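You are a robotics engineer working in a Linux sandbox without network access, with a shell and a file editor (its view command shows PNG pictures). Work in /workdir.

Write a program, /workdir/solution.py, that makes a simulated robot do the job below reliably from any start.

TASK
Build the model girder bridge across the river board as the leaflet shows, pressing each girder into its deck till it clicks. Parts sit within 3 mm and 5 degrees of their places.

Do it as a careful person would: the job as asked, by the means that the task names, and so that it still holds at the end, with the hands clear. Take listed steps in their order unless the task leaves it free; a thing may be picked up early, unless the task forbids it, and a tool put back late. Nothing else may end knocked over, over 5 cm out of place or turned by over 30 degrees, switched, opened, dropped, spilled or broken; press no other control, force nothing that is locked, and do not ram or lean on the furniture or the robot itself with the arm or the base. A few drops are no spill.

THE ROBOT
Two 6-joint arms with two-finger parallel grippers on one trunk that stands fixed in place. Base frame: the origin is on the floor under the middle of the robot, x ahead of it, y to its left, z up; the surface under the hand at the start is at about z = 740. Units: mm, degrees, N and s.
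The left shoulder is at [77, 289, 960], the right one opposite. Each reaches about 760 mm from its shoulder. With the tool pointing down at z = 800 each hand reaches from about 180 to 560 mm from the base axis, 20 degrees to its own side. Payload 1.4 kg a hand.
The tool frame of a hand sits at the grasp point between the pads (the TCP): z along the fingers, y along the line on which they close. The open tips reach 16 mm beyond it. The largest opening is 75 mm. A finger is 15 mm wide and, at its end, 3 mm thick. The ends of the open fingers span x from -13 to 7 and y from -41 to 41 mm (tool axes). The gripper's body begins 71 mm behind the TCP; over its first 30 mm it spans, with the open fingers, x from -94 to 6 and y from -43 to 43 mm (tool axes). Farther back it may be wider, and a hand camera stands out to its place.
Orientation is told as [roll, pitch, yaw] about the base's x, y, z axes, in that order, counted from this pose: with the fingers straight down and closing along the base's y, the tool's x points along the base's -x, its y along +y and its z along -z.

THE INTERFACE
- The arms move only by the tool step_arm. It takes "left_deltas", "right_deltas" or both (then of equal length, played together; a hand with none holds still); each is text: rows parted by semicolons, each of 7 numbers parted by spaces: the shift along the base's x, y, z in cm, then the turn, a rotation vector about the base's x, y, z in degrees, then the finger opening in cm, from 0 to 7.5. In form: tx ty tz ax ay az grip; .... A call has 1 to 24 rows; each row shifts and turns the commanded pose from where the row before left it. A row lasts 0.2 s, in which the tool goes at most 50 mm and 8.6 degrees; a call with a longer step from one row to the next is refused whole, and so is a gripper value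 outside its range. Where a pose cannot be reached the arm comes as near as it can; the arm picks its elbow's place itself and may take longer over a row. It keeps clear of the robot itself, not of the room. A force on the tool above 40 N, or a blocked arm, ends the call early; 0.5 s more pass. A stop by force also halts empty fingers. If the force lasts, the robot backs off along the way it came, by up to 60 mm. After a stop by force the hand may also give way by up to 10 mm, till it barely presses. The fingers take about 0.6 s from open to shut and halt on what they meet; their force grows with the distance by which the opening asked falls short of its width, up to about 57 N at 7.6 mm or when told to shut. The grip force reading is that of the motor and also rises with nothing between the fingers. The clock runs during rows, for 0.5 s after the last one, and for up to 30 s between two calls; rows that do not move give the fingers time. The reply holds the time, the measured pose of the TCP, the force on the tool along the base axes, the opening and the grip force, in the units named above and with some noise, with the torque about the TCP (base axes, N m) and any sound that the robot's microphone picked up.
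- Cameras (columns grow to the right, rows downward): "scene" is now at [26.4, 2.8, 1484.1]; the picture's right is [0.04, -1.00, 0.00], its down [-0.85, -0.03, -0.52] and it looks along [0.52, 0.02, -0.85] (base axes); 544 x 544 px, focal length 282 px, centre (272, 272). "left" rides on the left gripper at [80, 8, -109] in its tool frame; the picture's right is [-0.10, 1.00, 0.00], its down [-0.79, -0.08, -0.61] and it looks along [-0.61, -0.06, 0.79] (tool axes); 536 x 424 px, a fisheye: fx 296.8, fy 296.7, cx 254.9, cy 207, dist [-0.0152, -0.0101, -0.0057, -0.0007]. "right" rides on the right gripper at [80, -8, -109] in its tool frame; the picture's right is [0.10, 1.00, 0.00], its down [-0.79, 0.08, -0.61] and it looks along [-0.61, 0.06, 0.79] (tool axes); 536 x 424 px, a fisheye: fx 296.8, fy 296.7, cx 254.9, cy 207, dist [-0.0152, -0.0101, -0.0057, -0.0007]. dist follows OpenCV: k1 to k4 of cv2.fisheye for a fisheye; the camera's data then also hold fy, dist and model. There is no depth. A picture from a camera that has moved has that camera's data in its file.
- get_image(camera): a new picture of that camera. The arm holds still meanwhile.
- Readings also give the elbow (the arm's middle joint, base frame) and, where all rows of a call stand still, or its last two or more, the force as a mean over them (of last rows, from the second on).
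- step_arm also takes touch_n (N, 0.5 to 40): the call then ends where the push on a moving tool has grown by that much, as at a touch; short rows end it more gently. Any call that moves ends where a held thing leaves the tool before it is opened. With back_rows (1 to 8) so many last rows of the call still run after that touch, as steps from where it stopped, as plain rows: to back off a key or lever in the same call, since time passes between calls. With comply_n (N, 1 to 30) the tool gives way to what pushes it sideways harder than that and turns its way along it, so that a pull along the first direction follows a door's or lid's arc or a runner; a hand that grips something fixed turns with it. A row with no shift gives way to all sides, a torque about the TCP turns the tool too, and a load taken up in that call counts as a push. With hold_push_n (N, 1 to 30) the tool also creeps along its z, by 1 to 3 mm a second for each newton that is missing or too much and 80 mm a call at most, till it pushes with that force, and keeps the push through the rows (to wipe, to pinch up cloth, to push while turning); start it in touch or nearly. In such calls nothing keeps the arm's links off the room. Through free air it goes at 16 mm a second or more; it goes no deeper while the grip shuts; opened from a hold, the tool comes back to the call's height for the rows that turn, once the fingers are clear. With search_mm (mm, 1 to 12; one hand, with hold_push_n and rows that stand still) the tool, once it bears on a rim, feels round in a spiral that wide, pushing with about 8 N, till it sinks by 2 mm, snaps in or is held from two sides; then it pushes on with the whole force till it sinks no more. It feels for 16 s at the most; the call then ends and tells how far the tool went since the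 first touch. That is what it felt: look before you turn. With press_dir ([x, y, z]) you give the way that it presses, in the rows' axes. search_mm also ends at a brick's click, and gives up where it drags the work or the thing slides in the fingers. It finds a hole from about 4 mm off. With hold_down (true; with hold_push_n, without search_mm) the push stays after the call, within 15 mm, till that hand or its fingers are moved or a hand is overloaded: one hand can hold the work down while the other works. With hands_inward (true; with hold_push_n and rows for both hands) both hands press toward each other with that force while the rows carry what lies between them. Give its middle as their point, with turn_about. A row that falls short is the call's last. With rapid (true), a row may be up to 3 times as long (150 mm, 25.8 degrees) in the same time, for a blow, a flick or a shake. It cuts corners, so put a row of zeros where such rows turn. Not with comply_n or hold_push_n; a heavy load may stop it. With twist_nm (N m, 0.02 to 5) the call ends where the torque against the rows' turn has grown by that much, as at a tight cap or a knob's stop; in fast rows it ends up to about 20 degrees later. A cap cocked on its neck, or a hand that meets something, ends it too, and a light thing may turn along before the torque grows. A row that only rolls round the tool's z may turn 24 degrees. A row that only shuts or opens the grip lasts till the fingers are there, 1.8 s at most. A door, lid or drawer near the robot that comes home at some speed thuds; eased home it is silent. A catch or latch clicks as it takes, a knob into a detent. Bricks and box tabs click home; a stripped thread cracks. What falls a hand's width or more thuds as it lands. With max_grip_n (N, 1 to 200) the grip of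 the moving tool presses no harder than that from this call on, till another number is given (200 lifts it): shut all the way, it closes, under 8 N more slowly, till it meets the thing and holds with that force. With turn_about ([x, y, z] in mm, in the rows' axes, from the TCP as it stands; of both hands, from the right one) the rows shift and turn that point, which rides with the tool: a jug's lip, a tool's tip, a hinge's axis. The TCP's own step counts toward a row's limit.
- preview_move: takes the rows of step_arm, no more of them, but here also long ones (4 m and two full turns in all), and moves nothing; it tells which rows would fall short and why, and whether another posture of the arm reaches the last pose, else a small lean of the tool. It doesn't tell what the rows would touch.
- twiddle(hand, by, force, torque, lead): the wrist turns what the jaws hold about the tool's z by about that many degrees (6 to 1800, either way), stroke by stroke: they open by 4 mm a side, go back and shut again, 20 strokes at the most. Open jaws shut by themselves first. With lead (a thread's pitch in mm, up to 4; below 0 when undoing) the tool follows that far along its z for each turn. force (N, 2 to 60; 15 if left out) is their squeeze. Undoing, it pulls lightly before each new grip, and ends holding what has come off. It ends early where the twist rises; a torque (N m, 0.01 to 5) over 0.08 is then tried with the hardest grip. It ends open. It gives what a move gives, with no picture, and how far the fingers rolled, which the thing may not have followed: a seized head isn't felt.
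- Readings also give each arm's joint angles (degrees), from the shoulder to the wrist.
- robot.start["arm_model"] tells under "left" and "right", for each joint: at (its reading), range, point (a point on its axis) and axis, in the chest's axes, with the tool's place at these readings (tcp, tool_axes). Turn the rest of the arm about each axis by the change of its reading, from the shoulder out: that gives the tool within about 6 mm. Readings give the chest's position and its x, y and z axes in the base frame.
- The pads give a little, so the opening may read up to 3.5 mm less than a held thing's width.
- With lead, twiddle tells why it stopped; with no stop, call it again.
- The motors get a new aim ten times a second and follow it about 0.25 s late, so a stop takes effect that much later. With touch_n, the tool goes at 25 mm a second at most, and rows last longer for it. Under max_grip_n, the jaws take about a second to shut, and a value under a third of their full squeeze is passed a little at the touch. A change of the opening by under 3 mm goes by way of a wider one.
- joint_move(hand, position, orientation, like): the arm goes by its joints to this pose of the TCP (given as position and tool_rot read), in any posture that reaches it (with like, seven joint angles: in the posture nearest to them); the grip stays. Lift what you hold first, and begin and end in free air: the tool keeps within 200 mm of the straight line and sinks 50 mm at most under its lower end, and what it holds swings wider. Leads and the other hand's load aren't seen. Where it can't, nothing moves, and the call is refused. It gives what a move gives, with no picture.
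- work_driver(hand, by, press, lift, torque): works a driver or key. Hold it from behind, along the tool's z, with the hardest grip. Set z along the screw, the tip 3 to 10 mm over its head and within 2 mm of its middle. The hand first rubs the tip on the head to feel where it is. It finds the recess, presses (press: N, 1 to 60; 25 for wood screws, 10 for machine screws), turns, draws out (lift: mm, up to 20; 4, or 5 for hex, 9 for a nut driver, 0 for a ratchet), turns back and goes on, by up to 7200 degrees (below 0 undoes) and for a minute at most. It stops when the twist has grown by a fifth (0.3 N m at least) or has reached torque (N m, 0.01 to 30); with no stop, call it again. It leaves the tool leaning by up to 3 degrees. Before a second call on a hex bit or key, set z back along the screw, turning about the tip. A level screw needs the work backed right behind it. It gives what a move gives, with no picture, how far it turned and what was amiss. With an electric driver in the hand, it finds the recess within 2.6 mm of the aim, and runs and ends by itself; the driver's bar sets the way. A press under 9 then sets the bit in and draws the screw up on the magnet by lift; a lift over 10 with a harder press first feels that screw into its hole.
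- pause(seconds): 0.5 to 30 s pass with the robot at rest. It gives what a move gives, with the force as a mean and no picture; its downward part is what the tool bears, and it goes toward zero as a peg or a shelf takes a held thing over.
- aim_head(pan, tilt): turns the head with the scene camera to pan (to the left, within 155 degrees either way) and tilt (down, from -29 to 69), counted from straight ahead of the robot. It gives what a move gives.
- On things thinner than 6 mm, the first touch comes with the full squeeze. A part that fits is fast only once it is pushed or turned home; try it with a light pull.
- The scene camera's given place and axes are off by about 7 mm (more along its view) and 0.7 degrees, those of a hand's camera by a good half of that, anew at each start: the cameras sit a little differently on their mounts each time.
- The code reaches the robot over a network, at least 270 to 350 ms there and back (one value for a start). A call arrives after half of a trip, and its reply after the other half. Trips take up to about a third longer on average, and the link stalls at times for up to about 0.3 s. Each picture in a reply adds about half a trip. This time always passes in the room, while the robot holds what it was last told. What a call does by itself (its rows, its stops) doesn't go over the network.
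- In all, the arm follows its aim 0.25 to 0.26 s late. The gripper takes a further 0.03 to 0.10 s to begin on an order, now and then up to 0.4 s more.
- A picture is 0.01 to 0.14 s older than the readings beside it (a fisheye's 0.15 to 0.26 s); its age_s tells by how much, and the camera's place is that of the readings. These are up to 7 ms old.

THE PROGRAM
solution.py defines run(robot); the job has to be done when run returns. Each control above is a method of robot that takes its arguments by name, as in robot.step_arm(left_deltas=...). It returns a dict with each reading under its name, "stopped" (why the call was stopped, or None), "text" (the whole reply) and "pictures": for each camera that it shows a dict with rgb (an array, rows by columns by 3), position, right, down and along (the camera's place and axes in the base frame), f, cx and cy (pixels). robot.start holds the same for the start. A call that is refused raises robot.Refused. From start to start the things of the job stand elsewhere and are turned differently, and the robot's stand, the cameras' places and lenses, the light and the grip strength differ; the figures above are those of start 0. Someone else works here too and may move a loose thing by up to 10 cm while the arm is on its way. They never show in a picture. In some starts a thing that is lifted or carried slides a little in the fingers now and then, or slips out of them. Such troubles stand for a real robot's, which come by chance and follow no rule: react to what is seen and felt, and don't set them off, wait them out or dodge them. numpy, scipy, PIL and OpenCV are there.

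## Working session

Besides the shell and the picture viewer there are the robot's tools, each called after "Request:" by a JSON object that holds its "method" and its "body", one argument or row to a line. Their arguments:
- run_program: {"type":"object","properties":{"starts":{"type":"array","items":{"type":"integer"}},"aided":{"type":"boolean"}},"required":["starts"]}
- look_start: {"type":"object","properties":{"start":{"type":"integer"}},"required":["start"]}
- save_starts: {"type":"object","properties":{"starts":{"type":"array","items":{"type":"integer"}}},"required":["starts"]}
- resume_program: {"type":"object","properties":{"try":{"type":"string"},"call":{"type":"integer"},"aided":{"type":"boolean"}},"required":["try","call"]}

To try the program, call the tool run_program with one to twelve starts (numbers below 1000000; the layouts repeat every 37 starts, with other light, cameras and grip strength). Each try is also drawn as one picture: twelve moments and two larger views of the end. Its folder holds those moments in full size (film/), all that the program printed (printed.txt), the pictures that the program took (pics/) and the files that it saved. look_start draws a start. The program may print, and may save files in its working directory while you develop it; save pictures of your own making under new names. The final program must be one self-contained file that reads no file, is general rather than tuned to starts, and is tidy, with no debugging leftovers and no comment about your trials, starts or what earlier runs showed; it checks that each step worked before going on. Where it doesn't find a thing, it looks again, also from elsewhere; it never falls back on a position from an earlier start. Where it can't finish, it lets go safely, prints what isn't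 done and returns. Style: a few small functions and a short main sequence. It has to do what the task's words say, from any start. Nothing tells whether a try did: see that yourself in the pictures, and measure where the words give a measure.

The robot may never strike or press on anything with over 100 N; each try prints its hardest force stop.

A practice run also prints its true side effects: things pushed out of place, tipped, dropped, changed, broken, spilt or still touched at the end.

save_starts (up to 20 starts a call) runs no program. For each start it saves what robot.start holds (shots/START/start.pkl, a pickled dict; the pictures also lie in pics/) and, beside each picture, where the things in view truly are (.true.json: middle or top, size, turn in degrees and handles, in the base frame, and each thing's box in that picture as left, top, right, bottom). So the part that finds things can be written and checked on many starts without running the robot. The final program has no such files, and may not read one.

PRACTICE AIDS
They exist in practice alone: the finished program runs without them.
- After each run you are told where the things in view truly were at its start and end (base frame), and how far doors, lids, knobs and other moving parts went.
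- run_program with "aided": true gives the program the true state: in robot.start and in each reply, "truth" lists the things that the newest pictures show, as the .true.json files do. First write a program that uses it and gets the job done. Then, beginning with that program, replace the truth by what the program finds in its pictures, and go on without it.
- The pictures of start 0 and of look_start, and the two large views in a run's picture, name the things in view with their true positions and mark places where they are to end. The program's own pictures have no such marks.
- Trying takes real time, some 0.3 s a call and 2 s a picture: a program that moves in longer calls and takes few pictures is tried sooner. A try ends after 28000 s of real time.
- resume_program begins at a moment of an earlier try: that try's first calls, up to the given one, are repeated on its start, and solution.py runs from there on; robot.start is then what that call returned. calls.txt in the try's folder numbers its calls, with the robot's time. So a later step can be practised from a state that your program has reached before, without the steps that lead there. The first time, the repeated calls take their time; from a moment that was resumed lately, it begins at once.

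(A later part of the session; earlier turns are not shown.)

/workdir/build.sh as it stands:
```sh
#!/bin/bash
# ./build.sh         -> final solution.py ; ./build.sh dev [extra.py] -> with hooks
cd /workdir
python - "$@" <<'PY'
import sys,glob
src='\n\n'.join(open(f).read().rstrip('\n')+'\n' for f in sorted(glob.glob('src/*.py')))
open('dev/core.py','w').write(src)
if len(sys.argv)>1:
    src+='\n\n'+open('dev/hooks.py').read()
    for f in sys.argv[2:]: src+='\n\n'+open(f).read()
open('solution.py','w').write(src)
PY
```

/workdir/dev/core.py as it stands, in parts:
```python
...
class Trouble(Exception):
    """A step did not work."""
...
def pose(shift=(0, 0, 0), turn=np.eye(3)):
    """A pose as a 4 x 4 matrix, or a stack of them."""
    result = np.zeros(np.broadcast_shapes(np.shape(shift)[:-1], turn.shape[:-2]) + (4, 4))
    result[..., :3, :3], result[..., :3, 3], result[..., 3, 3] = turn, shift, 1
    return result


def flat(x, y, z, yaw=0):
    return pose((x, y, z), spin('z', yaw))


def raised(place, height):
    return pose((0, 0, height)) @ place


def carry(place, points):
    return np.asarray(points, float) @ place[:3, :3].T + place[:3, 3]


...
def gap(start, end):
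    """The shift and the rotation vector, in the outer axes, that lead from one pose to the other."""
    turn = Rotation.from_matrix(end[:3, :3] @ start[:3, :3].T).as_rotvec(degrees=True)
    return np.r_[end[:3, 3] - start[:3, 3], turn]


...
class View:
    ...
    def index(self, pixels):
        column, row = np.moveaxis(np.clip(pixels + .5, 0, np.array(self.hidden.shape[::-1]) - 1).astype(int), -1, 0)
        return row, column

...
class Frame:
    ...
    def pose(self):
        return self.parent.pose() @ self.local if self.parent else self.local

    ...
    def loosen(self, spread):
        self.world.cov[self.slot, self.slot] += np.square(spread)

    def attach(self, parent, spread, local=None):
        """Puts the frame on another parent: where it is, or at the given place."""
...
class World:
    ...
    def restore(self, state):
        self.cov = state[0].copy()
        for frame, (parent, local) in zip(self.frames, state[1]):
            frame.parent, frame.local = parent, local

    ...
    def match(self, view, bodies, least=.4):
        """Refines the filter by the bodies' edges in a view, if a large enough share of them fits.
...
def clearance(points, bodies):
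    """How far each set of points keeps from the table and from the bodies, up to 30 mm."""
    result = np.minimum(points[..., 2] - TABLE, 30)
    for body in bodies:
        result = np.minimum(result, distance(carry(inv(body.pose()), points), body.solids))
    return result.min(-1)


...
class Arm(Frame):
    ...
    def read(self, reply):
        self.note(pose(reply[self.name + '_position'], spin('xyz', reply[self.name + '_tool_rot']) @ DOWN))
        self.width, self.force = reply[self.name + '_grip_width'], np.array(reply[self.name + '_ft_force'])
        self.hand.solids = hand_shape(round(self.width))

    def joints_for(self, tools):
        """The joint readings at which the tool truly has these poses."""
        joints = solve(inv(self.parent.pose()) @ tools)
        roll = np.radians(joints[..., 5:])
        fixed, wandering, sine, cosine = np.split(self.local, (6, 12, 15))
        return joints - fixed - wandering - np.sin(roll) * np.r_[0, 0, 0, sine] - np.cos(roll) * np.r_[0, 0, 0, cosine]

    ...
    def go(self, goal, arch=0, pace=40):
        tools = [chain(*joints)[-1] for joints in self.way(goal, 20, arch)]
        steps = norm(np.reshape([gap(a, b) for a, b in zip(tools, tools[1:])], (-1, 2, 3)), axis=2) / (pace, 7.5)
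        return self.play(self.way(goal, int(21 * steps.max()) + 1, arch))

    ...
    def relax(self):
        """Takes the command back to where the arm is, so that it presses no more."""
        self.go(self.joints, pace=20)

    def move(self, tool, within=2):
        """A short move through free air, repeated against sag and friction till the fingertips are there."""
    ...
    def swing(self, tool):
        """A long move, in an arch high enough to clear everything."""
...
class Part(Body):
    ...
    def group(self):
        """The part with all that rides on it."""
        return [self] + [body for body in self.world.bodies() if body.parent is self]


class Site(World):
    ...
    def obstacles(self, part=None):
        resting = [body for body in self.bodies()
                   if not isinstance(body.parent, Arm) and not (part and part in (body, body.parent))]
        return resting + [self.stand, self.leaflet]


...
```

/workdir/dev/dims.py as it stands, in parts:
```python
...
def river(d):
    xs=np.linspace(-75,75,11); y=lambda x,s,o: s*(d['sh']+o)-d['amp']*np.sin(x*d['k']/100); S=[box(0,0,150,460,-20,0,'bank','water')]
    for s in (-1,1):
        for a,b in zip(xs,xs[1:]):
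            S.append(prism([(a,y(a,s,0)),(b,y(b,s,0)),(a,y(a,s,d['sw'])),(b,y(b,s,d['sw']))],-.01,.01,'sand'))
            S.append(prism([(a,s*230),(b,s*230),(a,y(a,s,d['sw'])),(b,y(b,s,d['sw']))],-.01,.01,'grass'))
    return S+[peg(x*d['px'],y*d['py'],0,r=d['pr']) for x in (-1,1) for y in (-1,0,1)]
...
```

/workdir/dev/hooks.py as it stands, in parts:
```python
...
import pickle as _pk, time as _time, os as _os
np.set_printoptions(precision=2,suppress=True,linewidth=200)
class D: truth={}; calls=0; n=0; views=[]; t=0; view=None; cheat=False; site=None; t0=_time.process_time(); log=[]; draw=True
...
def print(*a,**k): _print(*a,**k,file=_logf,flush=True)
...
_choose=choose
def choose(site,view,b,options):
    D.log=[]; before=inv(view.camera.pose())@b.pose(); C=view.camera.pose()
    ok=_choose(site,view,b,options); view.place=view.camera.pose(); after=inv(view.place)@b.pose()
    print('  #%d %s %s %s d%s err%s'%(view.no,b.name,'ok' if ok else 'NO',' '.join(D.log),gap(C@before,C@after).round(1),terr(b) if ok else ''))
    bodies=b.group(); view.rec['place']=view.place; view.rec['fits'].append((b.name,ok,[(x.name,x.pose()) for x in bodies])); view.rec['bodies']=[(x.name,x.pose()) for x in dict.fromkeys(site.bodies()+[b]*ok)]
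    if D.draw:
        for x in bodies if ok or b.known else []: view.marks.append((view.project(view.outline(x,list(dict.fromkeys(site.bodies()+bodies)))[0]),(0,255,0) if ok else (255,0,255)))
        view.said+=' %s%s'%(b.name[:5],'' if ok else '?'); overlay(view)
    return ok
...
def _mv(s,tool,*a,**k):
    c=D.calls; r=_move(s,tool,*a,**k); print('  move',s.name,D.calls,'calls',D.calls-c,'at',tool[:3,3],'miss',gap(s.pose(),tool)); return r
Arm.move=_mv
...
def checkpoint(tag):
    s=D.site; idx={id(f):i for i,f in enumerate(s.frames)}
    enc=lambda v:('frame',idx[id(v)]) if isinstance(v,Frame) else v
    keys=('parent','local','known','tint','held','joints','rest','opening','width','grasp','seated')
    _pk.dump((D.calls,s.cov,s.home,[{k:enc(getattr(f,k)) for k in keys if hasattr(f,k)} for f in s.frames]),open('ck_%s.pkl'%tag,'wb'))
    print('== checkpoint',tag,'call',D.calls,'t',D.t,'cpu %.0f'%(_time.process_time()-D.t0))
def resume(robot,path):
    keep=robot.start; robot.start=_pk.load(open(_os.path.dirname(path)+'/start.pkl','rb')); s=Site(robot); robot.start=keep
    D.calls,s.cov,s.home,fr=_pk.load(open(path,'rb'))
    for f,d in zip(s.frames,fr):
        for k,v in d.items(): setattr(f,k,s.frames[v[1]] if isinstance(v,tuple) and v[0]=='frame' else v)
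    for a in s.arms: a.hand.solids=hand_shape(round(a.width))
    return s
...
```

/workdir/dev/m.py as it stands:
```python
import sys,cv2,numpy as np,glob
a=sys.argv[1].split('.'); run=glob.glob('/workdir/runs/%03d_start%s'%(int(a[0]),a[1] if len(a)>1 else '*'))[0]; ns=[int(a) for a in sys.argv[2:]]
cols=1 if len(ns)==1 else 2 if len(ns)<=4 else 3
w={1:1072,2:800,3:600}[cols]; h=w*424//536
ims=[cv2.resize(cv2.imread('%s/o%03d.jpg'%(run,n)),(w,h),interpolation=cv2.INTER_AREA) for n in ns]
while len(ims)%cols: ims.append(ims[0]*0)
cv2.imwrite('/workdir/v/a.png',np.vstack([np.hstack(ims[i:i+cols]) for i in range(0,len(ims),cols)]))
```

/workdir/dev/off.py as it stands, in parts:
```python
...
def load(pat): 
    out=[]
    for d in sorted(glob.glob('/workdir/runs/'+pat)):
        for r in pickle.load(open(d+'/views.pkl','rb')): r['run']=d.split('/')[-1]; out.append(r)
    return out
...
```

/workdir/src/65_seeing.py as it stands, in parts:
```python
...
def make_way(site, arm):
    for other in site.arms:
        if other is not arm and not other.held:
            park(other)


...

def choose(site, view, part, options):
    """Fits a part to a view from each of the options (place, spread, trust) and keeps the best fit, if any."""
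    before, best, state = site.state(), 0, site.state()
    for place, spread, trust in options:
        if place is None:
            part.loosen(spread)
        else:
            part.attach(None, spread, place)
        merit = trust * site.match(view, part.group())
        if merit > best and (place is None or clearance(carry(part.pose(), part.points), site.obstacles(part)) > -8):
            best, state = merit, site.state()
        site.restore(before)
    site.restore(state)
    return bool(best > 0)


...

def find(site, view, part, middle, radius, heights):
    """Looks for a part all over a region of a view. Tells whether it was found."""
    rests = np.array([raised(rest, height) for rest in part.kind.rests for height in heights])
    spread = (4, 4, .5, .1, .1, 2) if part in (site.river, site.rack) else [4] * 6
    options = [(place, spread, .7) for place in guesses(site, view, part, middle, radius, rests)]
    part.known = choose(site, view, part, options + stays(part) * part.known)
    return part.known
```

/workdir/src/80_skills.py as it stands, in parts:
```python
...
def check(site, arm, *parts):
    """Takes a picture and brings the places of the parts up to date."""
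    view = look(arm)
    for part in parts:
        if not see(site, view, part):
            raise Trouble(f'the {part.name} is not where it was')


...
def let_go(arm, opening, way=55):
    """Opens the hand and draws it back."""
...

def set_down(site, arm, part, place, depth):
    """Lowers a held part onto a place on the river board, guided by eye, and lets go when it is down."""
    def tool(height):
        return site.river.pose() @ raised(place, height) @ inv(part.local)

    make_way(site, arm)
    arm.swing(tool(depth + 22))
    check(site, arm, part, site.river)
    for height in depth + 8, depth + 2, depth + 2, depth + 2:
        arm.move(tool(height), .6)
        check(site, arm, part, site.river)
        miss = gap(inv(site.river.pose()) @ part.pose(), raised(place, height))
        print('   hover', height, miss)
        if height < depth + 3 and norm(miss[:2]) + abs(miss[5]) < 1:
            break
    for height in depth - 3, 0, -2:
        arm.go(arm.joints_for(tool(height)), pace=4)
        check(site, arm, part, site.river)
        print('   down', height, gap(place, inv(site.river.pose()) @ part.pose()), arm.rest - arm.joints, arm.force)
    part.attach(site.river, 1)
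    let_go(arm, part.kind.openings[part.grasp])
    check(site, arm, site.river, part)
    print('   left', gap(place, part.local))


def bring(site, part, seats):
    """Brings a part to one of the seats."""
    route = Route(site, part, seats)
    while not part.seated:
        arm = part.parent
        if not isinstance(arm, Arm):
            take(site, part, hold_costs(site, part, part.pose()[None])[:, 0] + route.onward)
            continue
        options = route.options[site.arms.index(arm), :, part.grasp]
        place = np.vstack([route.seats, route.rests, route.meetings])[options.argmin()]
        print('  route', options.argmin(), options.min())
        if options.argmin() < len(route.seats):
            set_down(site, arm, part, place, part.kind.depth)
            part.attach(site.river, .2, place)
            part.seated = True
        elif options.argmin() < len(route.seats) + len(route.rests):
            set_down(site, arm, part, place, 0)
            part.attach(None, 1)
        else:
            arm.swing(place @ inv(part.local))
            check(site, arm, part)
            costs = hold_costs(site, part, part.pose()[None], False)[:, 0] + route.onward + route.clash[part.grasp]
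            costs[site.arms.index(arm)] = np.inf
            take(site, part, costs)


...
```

Request:
{"method": "resume_program", "body": {
  "try": "014_start18",
  "call": 99,
  "aided": true
}}

```text
start 18: the program ran to its end; ended at 258 s after 45 calls; force stops 0; side effects: none; picture: runs/016_start18/film.png
truly, at the start (base frame, mm): river board middle [488.0, -24.0, 755.0], turned -90.0 degrees; stone abutment middle [452.0, 248.0, 779.0], turned 91.0 degrees; stone abutment middle [523.0, 480.0, 773.0], turned 140.0 degrees; pointed pier footing middle [275.0, 410.0, 754.0], turned 113.0 degrees; stone pier middle [494.0, 368.0, 768.0], turned -107.0 degrees; top bracing middle [264.0, -98.0, 757.0], turned -86.0 degrees; top bracing middle [255.0, 52.0, 757.0], turned -86.0 degrees; bridge deck middle [352.0, -126.0, 760.0], turned -86.0 degrees; bridge deck middle [339.0, 90.0, 760.0], turned -86.0 degrees; lattice girder middle [347.0, -399.0, 787.0], turned -85.0 degrees; lattice girder middle [397.0, -395.0, 787.0], turned -85.0 degrees; lattice girder middle [447.0, -391.0, 787.0], turned -85.0 degrees; lattice girder middle [497.0, -387.0, 787.0], turned -85.0 degrees; masonry board middle [389.0, 308.0, 743.0], turned -87.0 degrees; deck board middle [303.0, -21.0, 746.0], turned -86.0 degrees; girder board middle [422.0, -393.0, 750.0], turned -85.0 degrees
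truly, at the end (base frame, mm): river board middle [488.0, -24.0, 755.0], turned -90.0 degrees; stone abutment middle [489.0, 158.0, 793.0], turned 90.0 degrees; stone abutment middle [523.0, 480.0, 773.0], turned 140.0 degrees; pointed pier footing middle [275.0, 410.0, 754.0], turned 113.0 degrees; stone pier middle [494.0, 368.0, 768.0], turned -107.0 degrees; top bracing middle [264.0, -98.0, 757.0], turned -86.0 degrees; top bracing middle [255.0, 52.0, 757.0], turned -86.0 degrees; bridge deck middle [352.0, -126.0, 760.0], turned -86.0 degrees; bridge deck middle [339.0, 90.0, 760.0], turned -86.0 degrees; lattice girder middle [347.0, -399.0, 787.0], turned -85.0 degrees; lattice girder middle [397.0, -395.0, 787.0], turned -85.0 degrees; lattice girder middle [447.0, -391.0, 787.0], turned -85.0 degrees; lattice girder middle [497.0, -387.0, 787.0], turned -85.0 degrees; masonry board middle [389.0, 308.0, 743.0], turned -87.0 degrees; deck board middle [303.0, -21.0, 746.0], turned -86.0 degrees; girder board middle [422.0, -393.0, 750.0], turned -85.0 degrees
calls 144 t 257.4 cpu 1
```

```bash
cd /workdir; cut -c1-100 runs/016_start18/log.txt | head -45 | tr -s ' '
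```

```text
 move left 100 calls 1 at [470.74 164.09 880.68] miss [ 0.3 -0.09 0.23 -0.2 0.03 -0.26]
[468.7 153.5 883. -1.8 -21.4 3.2 20.1 28.3 0. 91.4 39.8 96.6 21.8]
zero [0.1 0. 0.1 0. 0. 0. 0. 0. 0. 0. 0. 0. 0. ]
zero [ 0.1 0. 0.2 0. -0.1 0. 0. 0. 0. 0. 0. 0. 0. ]
zero [ 0.2 0. 0.3 -0.1 -0.1 0. 0. 0. 0. 0. 0. 0. 0. ]
x [ 0.2 0. 0.4 -0.1 -0.1 0. 0. 0. 0. -0.1 0. 0. 0. ]
x [ 0.3 -0.1 0.2 -0.1 -0.1 0. 0. 0. 0. -0.1 0. 0. 0. ]
x [ 1.5 -0.6 1.9 -0.2 -0.3 0.1 0. 0. 0. -0.4 0.1 0. 0. ]
x [ 1.5 -0.6 1.9 -0.2 -0.3 0.1 0. 0. 0. -0.4 0.1 0. 0. ]
x [ 2. -0.4 2.3 -0.2 -0.3 0.1 0. 0.1 0. -0.6 0.1 0. 0. ]
x [ 2. -0.4 2.3 -0.2 -0.3 0.1 0. 0.1 0. -0.6 0.1 0. 0. ]
x [ 1.8 -0.2 2.4 -0.2 -0.3 0.1 0. 0.1 0. -0.6 0.1 0. 0. ]
x [ 2.7 -0.1 2.8 -0.2 -0.4 0.1 -0.1 0.1 0. -0.8 0.3 0. 0. ]
-x [ 2.7 -0.2 2.9 -0.2 -0.4 0.1 -0.1 0.1 0. -0.8 0.3 0. 0. ]
-x [ 2.7 -0.1 2.9 -0.2 -0.4 0.1 -0.1 0.1 0. -0.8 0.3 0. 0. ]
-x [ 2.4 -0.7 2.9 -0.2 -0.4 0.1 0. 0.1 0. -0.8 0.3 0. 0. ]
-x [ 2.4 -0.7 2.8 -0.2 -0.4 0.1 0. 0.1 0. -0.7 0.3 0. 0. ]
-x [ 2.3 -0.7 2.7 -0.2 -0.3 0.1 0. 0.1 0. -0.7 0.3 0. 0. ]
-x [ 0.6 -0.3 1.4 0. -0.1 0. 0. 0.1 0. -0.4 0.3 0. 0. ]
-x [ 0.6 -0.3 1.5 0. -0.1 0. 0. 0.1 0. -0.4 0.3 0. 0. ]
-x [ 0.6 -0.4 1.5 0. -0.1 0. 0. 0.1 0. -0.4 0.3 0. 0. ]
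y [ 0.6 -0.4 1.6 0. -0.1 0. 0. 0.1 0. -0.4 0.3 0. 0. ]
y [-0.6 0.6 0.4 0.1 0.1 0.1 -0.1 0. 0. -0.1 0.3 0. 0. ]
y [-0.6 0.6 0.5 0. 0.1 0.1 -0.1 0. 0. -0.1 0.3 0. 0. ]
y [-0.5 0.6 0.5 0. 0.1 0.1 -0.1 0. 0. -0.1 0.3 0. 0. ]
y [-0.4 1.4 0.7 0. 0.1 0.1 -0.1 0. 0. -0.1 0.3 0. 0. ]
y [-0.4 1.4 0.7 0. 0.1 0.1 -0.1 0. 0. -0.1 0.3 0. 0. ]
y [-0.9 1.8 0.4 0.1 0.1 0.2 -0.2 -0.1 0. 0.1 0.3 0. 0. ]
y [-1. 1.8 0.4 0.1 0.1 0.2 -0.2 -0.2 0. 0.1 0.3 0. 0. ]
-z [-0.9 2.3 0.4 0.1 0.2 0.2 -0.2 -0.2 0. 0.1 0.3 0. 0. ]
-z [-0.9 2.3 0.4 0.1 0.2 0.2 -0.2 -0.2 0. 0.1 0.3 0. 0. ]
-z [-1. 2. 0. 0.1 0.1 0.2 -0.2 -0.1 0. 0.2 0.2 0. 0. ]
-z [-1. 2. 0. 0.1 0.1 0.2 -0.2 -0.2 0. 0.2 0.2 0. 0. ]
-z [-1. 2.1 0. 0.1 0.1 0.2 -0.2 -0.2 0. 0.2 0.2 0. 0. ]
-z [-1.6 2.7 -0.7 0.1 0.2 0.2 -0.3 -0.2 0. 0.4 0. 0. 0. ]
-z [-1.9 2.5 -1.2 0.1 0.2 0.2 -0.2 -0.2 0. 0.5 -0.1 0. 0. ]
-z [-1.8 2.7 -1.1 0.1 0.2 0.2 -0.2 -0.2 0. 0.5 -0.1 0. 0. ]
z [-1.9 2.7 -1.1 0.1 0.2 0.2 -0.2 -0.2 0. 0.5 -0.1 0. 0. ]
z [-1.5 2.6 -0.9 0.1 0.2 0.2 -0.2 -0.2 0. 0.4 -0.1 0. 0. ]
z [-1.4 2.6 -0.8 0.1 0.1 0.2 -0.2 -0.2 0. 0.4 -0.1 0. 0. ]
z [-1.5 2.4 -0.6 0.1 0.1 0.2 -0.2 -0.2 0. 0.4 -0.1 0. 0. ]
z [-1.4 2.4 -0.6 0.1 0.1 0.2 -0.2 -0.2 0. 0.4 -0.1 0. 0. ]
z [-0.5 2.5 -0.3 0. 0.1 0.2 -0.3 -0.2 0. 0.3 -0.1 0. -0.1]
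z [-0.3 2.1 -0.1 0. 0. 0.2 -0.2 -0.2 0. 0.3 -0.1 0. 0. ]
z [ 0.1 1.9 0.9 0. -0.1 0.2 -0.2 -0.2 0. 0.1 0. 0. 0. ]
```

```bash
cd /workdir; python - <<'E'
s=open('src/65_seeing.py').read()
a=s.index("def choose("); b=s.index("def find(")
s=s[:a]+'''def choose(site, view, part, options, least):
    """Fits a part to a view from each of the options (place, spread, trust) and keeps the best fit, if there is one."""
    before, best, state = site.state(), 0, site.state()
    for place, spread, trust in options:
        if place is None:
            part.loosen(spread)
        else:
            part.attach(None, spread, place)
        merit = trust * site.match(view, part.group(), least)
        if merit > best and (place is None or clearance(carry(part.pose(), part.points), site.obstacles(part)) > -8):
            best, state = merit, site.state()
        site.restore(before)
    site.restore(state)
    return bool(best > 0)


def stays(part):
    """The options that a part is where it was, or has slid on its support or between the pads."""
    normal = np.abs(part.local[1 if isinstance(part.parent, Arm) else 2, :3])
    spread = np.r_[1.1 - normal, .1 + normal]
    return [(None, .1 * spread, 1), (None, 2 * spread, .9)] + [(None, 7 * spread, .8)] * (not part.seated)


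def see(site, view, part):
    """Brings the place of a part up to date. Tells whether it is about where it was thought to be."""
    return choose(site, view, part, stays(part), .3 if part.parent else .4)


'''+s[b:]
s=s.replace("options + stays(part) * part.known)","options + stays(part) * part.known, .42)")
open('src/65_seeing.py','w').write(s)

s=open('src/80_skills.py').read()
a=s.index("def set_down("); b=s.index("def bring(")
s=s[:a]+'''def set_down(site, arm, part, place, depth):
    """Lowers a held part onto a place on the river board, guided by eye, and lets go when it is down."""
    def tool(height):
        return site.river.pose() @ raised(place, height) @ inv(part.local)

    def miss():
        return gap(place, inv(site.river.pose()) @ part.pose())

    make_way(site, arm)
    arm.swing(tool(depth + 25))
    check(site, arm, part, site.river)
    for _ in range(8):
        arm.move(tool(depth + 9), 3)
        check(site, arm, part, site.river)
        for height in 6, 3.5, 1.5:
            arm.move(tool(depth + height), 99)
            print('   hover', height, miss())
        arm.go(arm.joints_for(tool(-4)), pace=3)
        check(site, arm, part, site.river)
        print('   down', miss(), arm.rest - arm.joints, arm.force)
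        if miss()[2] < 2:
            break
        arm.relax()
    else:
        raise Trouble(f'the {part.name} does not go onto its place')
    if part.name == 'girder':
        press(site, arm, part, tool, miss)
    part.attach(site.river, 1)
    let_go(arm, part.kind.openings[part.grasp])
    check(site, arm, site.river, part)
    print('   left', gap(place, part.local))


'''+s[b:]
open('src/80_skills.py','w').write(s)
s=open('dev/hooks.py').read()
s=s.replace("def choose(site,view,b,options):","def choose(site,view,b,options,least):").replace("_choose(site,view,b,options)","_choose(site,view,b,options,least)")
s=s.replace("print('  move',s.name,D.calls,'calls',D.calls-c,'at',tool[:3,3],'miss',gap(s.pose(),tool))","print('  move',s.name,D.calls,'calls',D.calls-c,'miss',gap(s.pose(),tool).round(1))")
s=s.replace("np.set_printoptions(precision=2,suppress=True,linewidth=200)","np.set_printoptions(precision=2,suppress=True,linewidth=200,formatter={'float':lambda v:('%.1f'%v).replace('-0.0','0').replace('.0','')})")
open('dev/hooks.py','w').write(s)
E
cat > dev/t3.py <<'E'
def trial(robot):
    site=resume(robot,'/workdir/runs/014_start18/ck_f.pkl')
    P=site.parts
    bring(site,P['pier'][0],[flat(0,0,40)]); checkpoint('p')
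    bring(site,P['abutment'][1],[flat(0,-182.6,20,180)]); checkpoint('a1')
    for d in P['deck']: bring(site,d,[flat(0,92.4*np.sign(d.pose()[1,3]-site.river.pose()[1,3]),76)])
    checkpoint('d')
E
./build.sh dev dev/t3.py
```

```text
(no output)
```

Request:
{"method": "resume_program", "body": {
  "try": "014_start18",
  "call": 183,
  "aided": true
}}

```text
start 18: the program ran to its end; ended at 601 s after 141 calls; force stops 0; side effects: none; picture: runs/017_start18/film.png
truly, at the start (base frame, mm): river board middle [488.0, -24.0, 755.0], turned -90.0 degrees; stone abutment middle [452.0, 248.0, 779.0], turned 91.0 degrees; stone abutment middle [523.0, 480.0, 773.0], turned 140.0 degrees; pointed pier footing middle [275.0, 410.0, 754.0], turned 113.0 degrees; stone pier middle [494.0, 368.0, 768.0], turned -107.0 degrees; top bracing middle [264.0, -98.0, 757.0], turned -86.0 degrees; top bracing middle [255.0, 52.0, 757.0], turned -86.0 degrees; bridge deck middle [352.0, -126.0, 760.0], turned -86.0 degrees; bridge deck middle [339.0, 90.0, 760.0], turned -86.0 degrees; lattice girder middle [347.0, -399.0, 787.0], turned -85.0 degrees; lattice girder middle [397.0, -395.0, 787.0], turned -85.0 degrees; lattice girder middle [447.0, -391.0, 787.0], turned -85.0 degrees; lattice girder middle [497.0, -387.0, 787.0], turned -85.0 degrees; masonry board middle [389.0, 308.0, 743.0], turned -87.0 degrees; deck board middle [303.0, -21.0, 746.0], turned -86.0 degrees; girder board middle [422.0, -393.0, 750.0], turned -85.0 degrees
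truly, at the end (base frame, mm): river board middle [488.0, -24.0, 755.0], turned -90.0 degrees; stone abutment middle [489.0, 158.0, 793.0], turned 90.0 degrees; stone abutment middle [487.0, -206.0, 793.0], turned -91.0 degrees; pointed pier footing middle [488.0, -24.0, 774.0], turned -90.0 degrees; stone pier middle [489.0, -24.0, 802.0], turned -90.0 degrees; top bracing middle [264.0, -98.0, 757.0], turned -86.0 degrees; top bracing middle [255.0, 52.0, 757.0], turned -86.0 degrees; bridge deck middle [489.0, -116.0, 823.0], turned -90.0 degrees; bridge deck middle [489.0, 67.0, 823.0], turned -90.0 degrees; lattice girder middle [347.0, -399.0, 787.0], turned -85.0 degrees; lattice girder middle [397.0, -395.0, 787.0], turned -85.0 degrees; lattice girder middle [447.0, -391.0, 787.0], turned -85.0 degrees; lattice girder middle [497.0, -387.0, 787.0], turned -85.0 degrees; deck board middle [303.0, -21.0, 746.0], turned -86.0 degrees; masonry board middle [389.0, 308.0, 743.0], turned -87.0 degrees; girder board middle [422.0, -393.0, 750.0], turned -85.0 degrees
calls 324 t 600.2 cpu 39
```

```bash
cd /workdir; grep -v '  move\|swing\|river board ok' runs/017_start18/log.txt | cut -c1-150
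```

```text
  take pier 1 102 0.2305461151624461 [[0.5 0 -0.9]
 [-5.7 0 30.9]]
  #187 pier ok 0.68/34 0.68/34 0.68/35 d[2.6 -0.9 1.1 0 -1.1 -0.5] err[3.2 6.2 1.6 0.4]
  #189 pier ok 0.62/27 0.62/27 0.62/27 d[0.9 -0.2 0.3 -0.1 -0.2 -0.1] err[3.3 6.2 1.4 0.3]
  #191 pier ok 0.51/11 0.51/11 0.51/12 d[0.6 0 0.7 0 -0.2 -0.1] err[3.3 6.2 1.5 0.3]
  #195 pier ok 0.56/20 0.56/20 0.56/20 d[-0.4 0.1 0.2 0.2 -0.1 -0.4] err[3.3 6.5 1.6 0.8]
  route 0 0.1963194230079241
  #197 pier ok 0.57/21 0.62/26 0.63/27 d[1.4 -0.2 -0.7 -0.2 -1.9 0.1] err[8.6 3.9 2 -0.1]
  #199 pier ok 0.60/24 0.60/24 0.58/23 d[0 0 0 -0.1 0 0] err[9.1 7.2 0.2 0.3]
   hover 6 [-1 0.5 14.9 0.2 0.2 0.2]
   hover 3.5 [0.6 0.1 12.6 0.1 0.2 0.2]
   hover 1.5 [0.2 -0.8 8 -0.5 -0.1 0]
  #204 pier ok 0.56/21 0.56/21 0.56/21 d[0.1 0 0 0 0 0] err[7.5 4.8 -0.5 0.1]
   down [0.9 -0.7 0 -0.4 -0.2 0] [-0.1 0.4 0.2 -0.3 0.2 0.1] [1.1 -1.3 2.2]
  #209 pier ok 0.67/38 0.67/39 0.68/39 d[-0.1 0.1 0.1 0.1 0 0.1] err[6.2 4.9 -0.1 0.5]
   left [-0.1 -0.7 -0.3 0 -0.8 0.4]
== checkpoint p call 209 t 384.4 cpu 10
  take abutment 1 102 10.131043022633806 [[0.5 0 -0.9]
 [-5.7 0 47.9]]
  #211 abutment ok 0.73/60 0.74/62 0.74/61 d[-5.5 1.2 -1.7 -0.3 0.7 0.2] err[5.1 10.3 4.9 0.9]
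  #213 abutment ok 0.75/62 0.75/63 0.75/63 d[-0.8 -0.5 0 -0.2 0 0.1] err[4.8 10.2 5 0.9]
  #215 abutment ok 0.71/46 0.71/46 0.72/47 d[-0.3 -0.3 0.2 -0.1 0 0] err[4.6 10.1 5 0.9]
  #219 abutment ok 0.72/50 0.72/50 0.71/50 d[0 -0.2 0.4 0.1 -0.2 0] err[4.4 9 5.7 0.9]
  route 22 10.127052650690267
  #222 abutment ok 0.54/28 0.55/28 0.55/28 d[0 0.1 0 0 0 0] err[5.4 2 1.5 0]
  #224 abutment ok 0.52/19 0.52/19 0.52/20 d[0 0 0 0 0 0] err[5.9 4.5 0.5 0.8]
   hover 6 [-0.1 -0.7 7.4 -0.3 0.1 -0.1]
   hover 3.5 [0.8 -0.6 4.1 -0.2 -0.2 -0.1]
   hover 1.5 [0.3 -0.4 1.8 -0.1 0.1 0.1]
  #229 abutment ok 0.50/16 0.51/16 0.51/17 d[0 0 0 0 0 0] err[6 5.3 -0.7 0.3]
   down [-0.7 -0.4 0.5 0 0.3 0.2] [0 0.2 0.5 -0.8 0 0.2] [0.1 0 6.7]
  #234 abutment ok 0.50/25 0.50/25 0.50/25 d[0.1 0.1 0 0 -0.1 0] err[6 5.1 0.5 0.1]
   left [-0.3 -0.2 0.6 0 -0.4 0]
  take abutment 0 103 0.0621986958741162 [[-0.5 0 -0.9]
 [5.7 0 47.9]]
  #239 abutment ok 0.57/26 0.57/26 0.58/26 d[-0.7 2 1.6 0.1 0 -0.2] err[5.8 5.4 0.7 -0.2]
  #241 abutment ok 0.68/34 0.68/34 0.68/34 d[0.4 0.2 0.3 -0.1 0 -0.1] err[5.9 5.5 0.7 -0.2]
  #243 abutment ok 0.62/19 0.62/19 0.61/19 d[-0.1 0.2 0.4 0 0 0] err[5.8 5.5 0.7 -0.2]
  #248 abutment ok 0.67/42 0.67/42 0.67/42 d[1.5 -0.3 0.1 0 0.1 0] err[5.7 5.3 2.5 -0.2]
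  route 0 0.004792174590074
  #250 abutment ok 0.62/38 0.62/38 0.62/39 d[0 -0.2 0.1 -0.1 -0.1 -0.1] err[7.8 2.6 0.3 -0.5]
  #252 abutment ok 0.61/37 0.62/38 0.62/38 d[0 -0.1 0 0 0 0] err[7.2 3.7 -0.3 -0.2]
   hover 6 [0 -0.8 16 -0.1 0.2 -0.2]
   hover 3.5 [0.2 -0.5 13.3 0 -0.1 -0.1]
   hover 1.5 [0.6 0.4 11.7 0 -0.1 0]
  #257 abutment ok 0.59/30 0.59/31 0.59/30 d[0 0 0.1 0 -0.1 0] err[7.8 5.1 -1 0]
   down [0.3 -0.3 0.3 0.1 -0.2 -0.1] [0 0.5 0 -0.4 -0.1 -0.1] [-2.4 0.5 8.5]
  #262 abutment ok 0.59/51 0.59/51 0.59/51 d[0 0 0 0 0 0] err[8 4.6 -0.3 0]
   left [0.4 -0.3 0.2 -0.1 -0.4 -0.1]
== checkpoint a1 call 262 t 486.2 cpu 22
  take deck 0 152 0.8785738298491169 [[0 0.5 -0.9]
 [0 9.3 18.4]]
  #264 deck ok 0.75/185 0.75/188 0.75/188 d[-1.9 1.3 -0.1 0.2 0 0.1] err[7.4 3.4 -0.7 -0.2]
  #266 deck ok 0.69/150 0.69/151 0.69/152 d[0.2 0 0 -0.1 0 0] err[7.4 3.4 -0.7 -0.2]
  #269 deck ok 0.63/114 0.63/115 0.64/116 d[-0.3 0.2 0.1 0 0.1 -0.1] err[7.3 3.4 -0.7 -0.2]
  #273 deck ok 0.62/155 0.62/155 0.63/155 d[0 -0.5 -0.2 0.1 0.2 0] err[7.9 2.4 -0.9 -0.2]
  route 0 0.1295988894919261
  #275 deck ok 0.61/151 0.61/152 0.61/153 d[0 -0.1 0 -0.1 -0.1 0] err[7 3 0.9 -0.3]
  #277 deck ok 0.61/153 0.61/152 0.61/153 d[0 0 0 0 0 0] err[6.7 2.8 1.3 0.1]
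   hover 6 [0 -0.9 15.1 -0.3 -0.1 0.2]
   hover 3.5 [-0.2 0.9 12.3 0.2 0.4 -0.2]
   hover 1.5 [0.1 0.9 10.5 0.2 0 -0.1]
  #282 deck ok 0.45/73 0.60/145 0.60/145 d[0 -0.2 0.5 -1.3 -0.1 0] err[5.1 4.3 -1.4 1]
   down [0.6 2.6 9.1 0 -0.4 -0.3] [0.1 1.1 0.5 -1.2 -1 -0.1] [-2.1 -1.5 17.6]
  #286 deck ok 0.62/154 0.61/153 0.61/152 d[0 0 0 -0.1 0 0] err[8.4 4.2 3.1 0.4]
   hover 6 [-0.4 -1.2 16 -0.4 0.2 0.4]
   hover 3.5 [0.1 0.1 11.1 -0.1 -0.2 -0.1]
   hover 1.5 [0.3 -0.4 10.9 0 -0.1 -0.1]
  #291 deck ok 0.61/145 0.61/147 0.61/148 d[0 0 0 0 0 0] err[5.9 3.4 -0.6 0]
   down [0.6 0 0.7 0.1 -0.2 -0.2] [0 0.3 0.4 -0.8 0 -0.1] [-4.9 -1.9 7.2]
  #296 deck ok 0.71/206 0.71/205 0.71/206 d[0 0 0 0 0 0] err[6.1 2.7 1.4 -0.3]
   left [0.7 -0.4 1.3 0 -0.5 -0.2]
  take deck 1 87 0.8544446163738642 [[0 -0.5 -0.9]
 [0 -9.3 18.4]]
  #301 deck ok 0.71/171 0.70/174 0.70/175 d[-1.5 -1.4 0.4 -0.1 0.2 -0.1] err[5.9 3.2 -1.1 0]
  #303 deck ok 0.65/130 0.65/130 0.65/130 d[0.1 0 -0.2 0 0 0] err[5.9 3.2 -1.1 0]
  #306 deck ok 0.61/98 0.61/101 0.61/101 d[-0.1 -0.3 0.2 -0.1 0.1 -0.1] err[5.9 3.2 -1.1 -0.1]
  #310 deck ok 0.57/122 0.58/129 0.57/119 d[0.4 1 0 -0.1 0.2 0.2] err[6.9 3.9 -0.6 1.1]
  route 0 0.06957683032378403
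  #312 deck ok 0.53/98 0.53/97 0.53/96 d[0 0 0 0 -0.1 0] err[6.7 6.2 1.3 1]
  #314 deck ok 0.53/96 0.53/97 0.53/96 d[0 0 0 0 0 0] err[6.3 6.3 0.9 0.6]
   hover 6 [-0.6 0.6 14.3 0.4 0.4 0]
   hover 3.5 [-0.3 -0.1 10.1 0 0.1 0]
   hover 1.5 [0.5 0.1 10.5 0 0.1 0]
  #319 deck ok 0.55/99 0.55/100 0.55/99 d[0 0 0.1 0.1 0 0] err[6 5.4 0.9 0]
   down [0.2 -0.2 0.8 0.1 -0.2 0.1] [0 0.4 0.3 -0.6 0.1 0] [4.7 -3.1 7.5]
  #324 deck ok 0.65/159 0.65/160 0.65/161 d[0 0 0 0 0 0] err[5.9 6 1.6 0.2]
   left [0.3 0 1.3 0.2 -0.9 0.2]
== checkpoint d call 324 t 600.2 cpu 39
right [6.4 3.1 -1.7 0 -1.2 0.2] [0.6 0.3 0.6 -0.5 -2.2 2.5 0 0 0 0 0 0 0 0.6 0.1 0.3 0.2 0.2] [4.5 -1.8 2.4 0.2 -0.1 0]
left [12.6 -0.3 -5.1 0.4 -1.2 0.1] [0.4 0.2 0.2 2.6 0 2.6 -0.1 0 0 0.1 0.1 0.2 0 0.5 0.1 0.3 0.1 -0.1] [-3 3.1 8.7 0.1 -0.2 0.5]
```

```bash
cd /workdir/dev; cat dim2.py; python - <<'E'
from off import *
R=load('017*')
for t in R[-1]['truth']: print(t['name'],t['centre'],t['size'],t['foot_top_z'],t['yaw'],t['tilt'])
E
cd ..; python dev/m.py 17 269 291 296 324
```

```text
from off import *
from scipy.spatial import cKDTree
import sys
def mas(L,W,H,l,w,c): return [block(0,0,l,w,0,H-c,'stone'),block(0,0,L,W,H-c,H,'grey')]
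def girder(L,a,b,TL,c,d,tab,ty,f1,h1,f2,h2,f3,sw,st,t,py,ph,z0):
    def strut(foot, head): return Solid([(x, y, z) for y, z in bar((foot, 10.8), (head, 67.4), sw) for x in (-st/2, st/2)], 'red')
    return ([block(0,0,t,L,a,b,'red'),block(0,0,t,TL,c,d,'red')]+[block(0,ty*i,t,tab,z0,a,'red') for i in SIGNS]+[block(0,py*i,2.7,2.7,d,ph,'red') for i in SIGNS]
      +[strut(f*i,h*i) for f,h in ((f1,h1),(f2,h2),(f3,.3)) for i in SIGNS])
SH={'abutment':(lambda L,W,H,l,w,c,wl,y0,y1,wh,py,ph: mas(L,W,H,l,w,c)+[block(0,(y0+y1)/2,wl,y1-y0,H,wh,'stone'),peg(0,py,H,ph)],[76,40,56,74,38,2,74,6,19,66,-5,9]),
 'pier':(lambda L,W,H,l,w,c,py,ph: mas(L,W,H,l,w,c)+[peg(0,py*i,H,ph) for i in SIGNS],[68,34,36,66,32,2,8.7,9]),
 'footing':(lambda L,W,H,l,w,c,px,ph,cx,cy,tip,ch: mas(L,W,H,l,w,c)+[peg(px*i,0,H,ph) for i in SIGNS]+[prism([(cx*i,cy),(cx*i,-cy),(tip*i,0)],0,ch,'stone') for i in SIGNS],[76,42,20,74,40,2,22,9,37,19.5,58,17]),
 'bracing':(lambda W,L,H,bw,ey,ew,mw,z0,z1,xa,xb,xw,x0,x1: [block((W-bw)/2*i,0,bw,L,0,H,'red') for i in SIGNS]+[block(0,y,W-2*bw,w,z0,z1,'red') for y,w in ((-ey,ew),(0,mw),(ey,ew))]+[prism(bar((-18.3*i,xa*j),(18.3*i,xb*j),xw),x0,x1,'red') for i in SIGNS for j in SIGNS],[58,100,8,10.7,47.1,5.8,5.8,1,7,1.8,45.5,3,4,5.5]),
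 'deck':(lambda W,L,H,tw,tl,th,sx,sy,sw,sl,rx,rw,r0,r1,rl: [block(0,0,W,L,0,H,'grey'),block(0,0,tw,tl,H,th,'track')]+[block(sx*i,sy*j,sw,sl,H-.01,H+.01,'hole') for i in SIGNS for j in SIGNS]+[block(rx*i,0,rw,rl,r0,r1,'brass') for i in SIGNS],[58,183,10,30,181,12,23.6,55,5.6,14.6,8.85,1.3,12.5,15,182]),
 'girder':(girder,[170,8,14,107.4,62,73,14,55,78.3,52.5,26,51.7,26.3,4.4,4,5,42,80,0])}
NAMES={'abutment':'stone abutment','footing':'pointed pier footing','pier':'stone pier','deck':'bridge deck','girder':'lattice girder','bracing':'top bracing'}
def fit(name,recs,bias=True,iters=4,zfree=False):
    make,p0=SH[name]; p=np.array(p0,float); n=len(p); obs=[]; inst={}
    for r in recs:
        if not r['arm']: continue
        last={}
        for nm,q,bs in r['fits']:
            for bn,T in bs:
                if bn==name and q>.4: last[tuple((T[:2,3]/20).round())]=T
        for T in last.values():
            tr=[t for t in r['truth'] if t['name']==NAMES[name] and norm(np.array(t['centre'][:2])-T[:2,3])<9 and not t['tilt']]
            if not tr or abs(tr[0]['foot_top_z'][0]-T[2,3])>6: continue
            t=tr[0]; key=(r['run'],*t['centre']); yaw=t['yaw']+90+180*round((yaw_of(T)-t['yaw']-90)/180)
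            if name=='abutment' and t['foot_top_z'][1]-t['foot_top_z'][0]<60: continue
            inst.setdefault(key,[len(inst),flat(*T[:2,3],t['foot_top_z'][0],yaw)])
            w,v,B=rebuild(r); b=min([b for b in B if b.name==name] or [None],key=lambda b:b and norm(b.local[:3,3]-T[:3,3]))
            if b is None or norm(b.local[:3,3]-T[:3,3])>10: b=Body(w,name,make(*p)); b.known=True
            v.place0=v.place; obs.append([w,v,b,key,np.zeros(6)]); v.evidence=None
    N=n+1+4*len(inst)+6*len(obs); bb=0
    for it in range(iters):
        sol=make(*p); P,S=edge_points(sol,2.5); dP=[]
        for k in range(n):
            q=p.copy(); q[k]+=1e-4; Q=edge_points(make(*q),2.5)[0]
            if len(Q)!=len(P): q[k]-=2e-4; Q=edge_points(make(*q),2.5)[0]; Q=2*P-Q if len(Q)==len(P) else P
            d=(Q-P)/1e-4; d[norm(d,axis=1)>5]=0; dP.append(d)
        dP=np.array(dP); tree=cKDTree(P); H=np.zeros((N,N)); g=np.zeros(N); Q=[]; E=[]
        H[:n,:n]=np.eye(n)/1.5**2; g[:n]=(np.array(p0)-p)/1.5**2; H[n,n]=1 if bias else 1e9
        for k,(w,v,b,key,c) in enumerate(obs):
            i,T=inst[key]; b.solids,b.points,b.steps,b.local=sol,P,S,T; v.place=twist(np.r_[v.place0[:3,3]+c[:3],0,0,0])@twist(np.r_[0,0,0,c[3:]])@pose(turn=v.place0[:3,:3])
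            pts,nrm,paint=v.outline(b,w.bodies())
            if len(pts)<5: continue
            off,st=v.edges(pts,nrm,paint,5); px=v.project(pts); idx=tree.query(carry(inv(T),pts))[1]
            slope=np.stack([((v.project(pts+s)-px)*nrm).sum(1)*10 for s in .1*np.eye(3)],1)
            lum=[sample(v.rgb,(px+s*2*nrm)[None])[0].mean(1) for s in (-1,1)]; con=(lum[0]-lum[1])/(lum[0]+lum[1])
            win=(2,1.2,.8,.6,.6,.6)[it]; pull=st*np.exp(-.5*((off-bb*con[:,None])/win)**2); tot=pull.sum(1)+1e-9; sup=tot/(tot+.15); y=(pull*off).sum(1)/tot-bb*con
            A=np.hstack([np.einsum('kpi,pi->pk',dP[:,idx]@T[:3,:3].T,slope),con[:,None],slope,np.radians(np.cross(pts-T[:3,3],slope))[:,2:],-slope,-np.radians(np.cross(pts-v.place[:3,3],slope))])
            ii=np.r_[0:n+1,n+1+4*i+np.arange(4),n+1+4*len(inst)+6*k+np.arange(6)]; W=sup/1.
            H[np.ix_(ii,ii)]+=A.T*W@A; g[ii]+=A.T@(W*y); pr=1/np.array([1,1,1,.2,.2,.2])**2; H[ii[-6:],ii[-6:]]+=pr; g[ii[-6:]]-=pr*c; Q.append(sup.mean()); E.append(np.sqrt((W*y*y).sum()/W.sum()))
        for i in range(len(inst)): j=n+1+4*i+np.arange(4); H[j,j]+=[.01,.01,1 if zfree else 1e3,.1]
        H+=np.eye(N)*1e-6; x=np.linalg.solve(H,g); p+=x[:n]; bb+=x[n]
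        for key,(i,T) in inst.items(): d=x[n+1+4*i:][:4]; inst[key][1]=flat(*(T[:3,3]+d[:3]),yaw_of(T)+d[3])
        for k,o in enumerate(obs): o[4]=o[4]+x[n+1+4*len(inst)+6*k:][:6]
    sd=np.sqrt(np.diag(inv(H)))
    print(name,len(inst),len(obs),'q %.2f rms %.2f bias %.2f+-%.2f'%(np.mean(Q),np.mean(E),bb,sd[n])); print('  ',' '.join('%s=%.1f(%.1f)'%t for t in zip(make.__code__.co_varnames,p,sd)))
if __name__=='__main__':
    R=load(sys.argv[1])
    for name in sys.argv[2:]: fit(name,R,iters=6)
river board [488.0, -24.0, 755.0] [460.0, 150.0, 30.0] [740.0, 770.0] -90.0 0
stone abutment [489.0, 158.0, 793.0] [40.0, 76.0, 66.0] [760.0, 826.0] 90.0 0
stone abutment [487.0, -206.0, 793.0] [40.0, 76.0, 66.0] [760.0, 826.0] -91.0 0
pointed pier footing [488.0, -24.0, 774.0] [42.0, 116.0, 29.0] [760.0, 789.0] -90.0 0
stone pier [489.0, -24.0, 802.0] [34.0, 68.0, 45.0] [780.0, 825.0] -90.0 0
top bracing [264.0, -98.0, 757.0] [100.0, 58.0, 8.0] [753.0, 761.0] -86.0 0
top bracing [255.0, 52.0, 757.0] [100.0, 58.0, 8.0] [753.0, 761.0] -86.0 0
bridge deck [489.0, -116.0, 823.0] [183.0, 58.0, 15.0] [816.0, 831.0] -90.0 0
bridge deck [489.0, 67.0, 823.0] [183.0, 58.0, 15.0] [816.0, 831.0] -90.0 0
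lattice girder [347.0, -399.0, 787.0] [170.0, 5.0, 81.0] [747.0, 828.0] -85.0 0
lattice girder [397.0, -395.0, 787.0] [170.0, 5.0, 81.0] [747.0, 828.0] -85.0 0
lattice girder [447.0, -391.0, 787.0] [170.0, 5.0, 81.0] [747.0, 828.0] -85.0 0
lattice girder [497.0, -387.0, 787.0] [170.0, 5.0, 81.0] [747.0, 828.0] -85.0 0
deck board [303.0, -21.0, 746.0] [420.0, 160.0, 13.0] [740.0, 753.0] -86.0 0
masonry board [389.0, 308.0, 743.0] [160.0, 235.0, 6.0] [740.0, 746.0] -87.0 0
girder board [422.0, -393.0, 750.0] [190.0, 200.0, 21.0] [740.0, 761.0] -85.0 0
```

View /workdir/v/a.png

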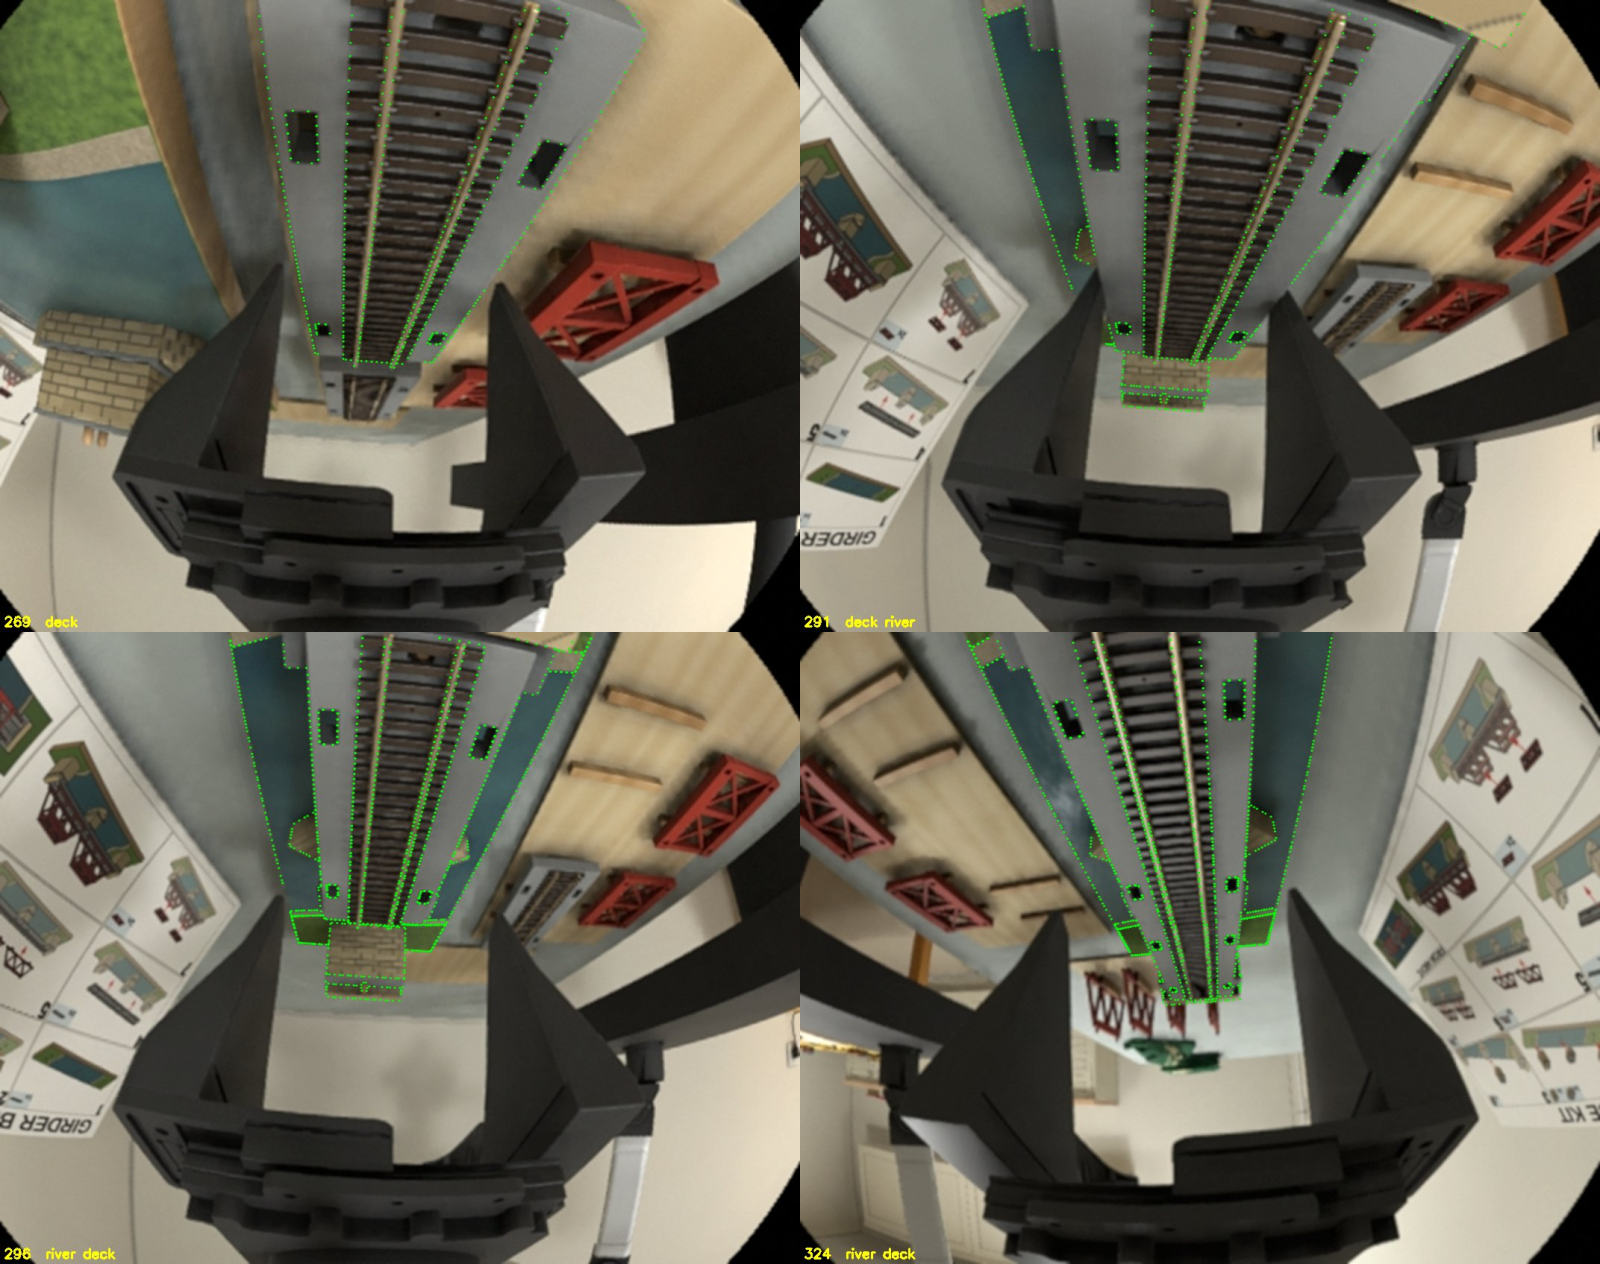

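```bash
cd /workdir/dev; python dim2.py '01[47]*' deck pier footing abutment 2>&1 | tail -8; python - <<'E'
from off import *
R=load('017*'); r=[r for r in R if r['no']==291][0]
im=r['picture']['rgb'][0:200,160:440]; im=np.clip(im*1.6,0,255).astype('u1')
cv2.imwrite('../v/a.png',cv2.resize(im,None,fx=5,fy=5,interpolation=cv2.INTER_CUBIC)[...,::-1])
E
```

```text
deck 13 23 q 0.65 rms 0.35 bias 0.52+-0.06
   W=57.7(0.1) L=182.2(0.4) H=10.4(0.2) tw=30.4(0.1) tl=177.9(0.4) th=12.3(0.2) sx=23.5(0.1) sy=54.8(0.1) sw=5.9(0.0) sl=14.8(0.1) rx=8.7(0.0) rw=1.4(0.0) r0=12.3(0.2) r1=15.2(0.2) rl=182.6(0.6)
pier 6 29 q 0.57 rms 0.34 bias 0.12+-0.21
   L=67.8(0.3) W=34.0(0.1) H=36.0(0.1) l=67.0(0.3) w=32.0(0.1) c=2.9(0.1) py=8.6(0.1) ph=9.4(0.2)
footing 7 34 q 0.60 rms 0.25 bias 0.25+-0.21
   L=75.9(0.2) W=42.0(0.1) H=20.0(0.2) l=75.7(0.2) w=39.7(0.2) c=3.0(0.2) px=22.2(0.1) ph=8.9(0.3) cx=37.4(0.2) cy=19.9(0.1) tip=58.3(0.1) ch=17.1(0.2)
abutment 15 64 q 0.66 rms 0.28 bias 0.37+-0.11
   L=76.1(0.1) W=39.9(0.1) H=55.9(0.1) l=74.7(0.1) w=38.2(0.1) c=3.0(0.1) wl=74.1(0.1) y0=4.1(0.0) y1=19.0(0.1) wh=66.1(0.1) py=-6.6(0.1) ph=9.5(0.1)
```

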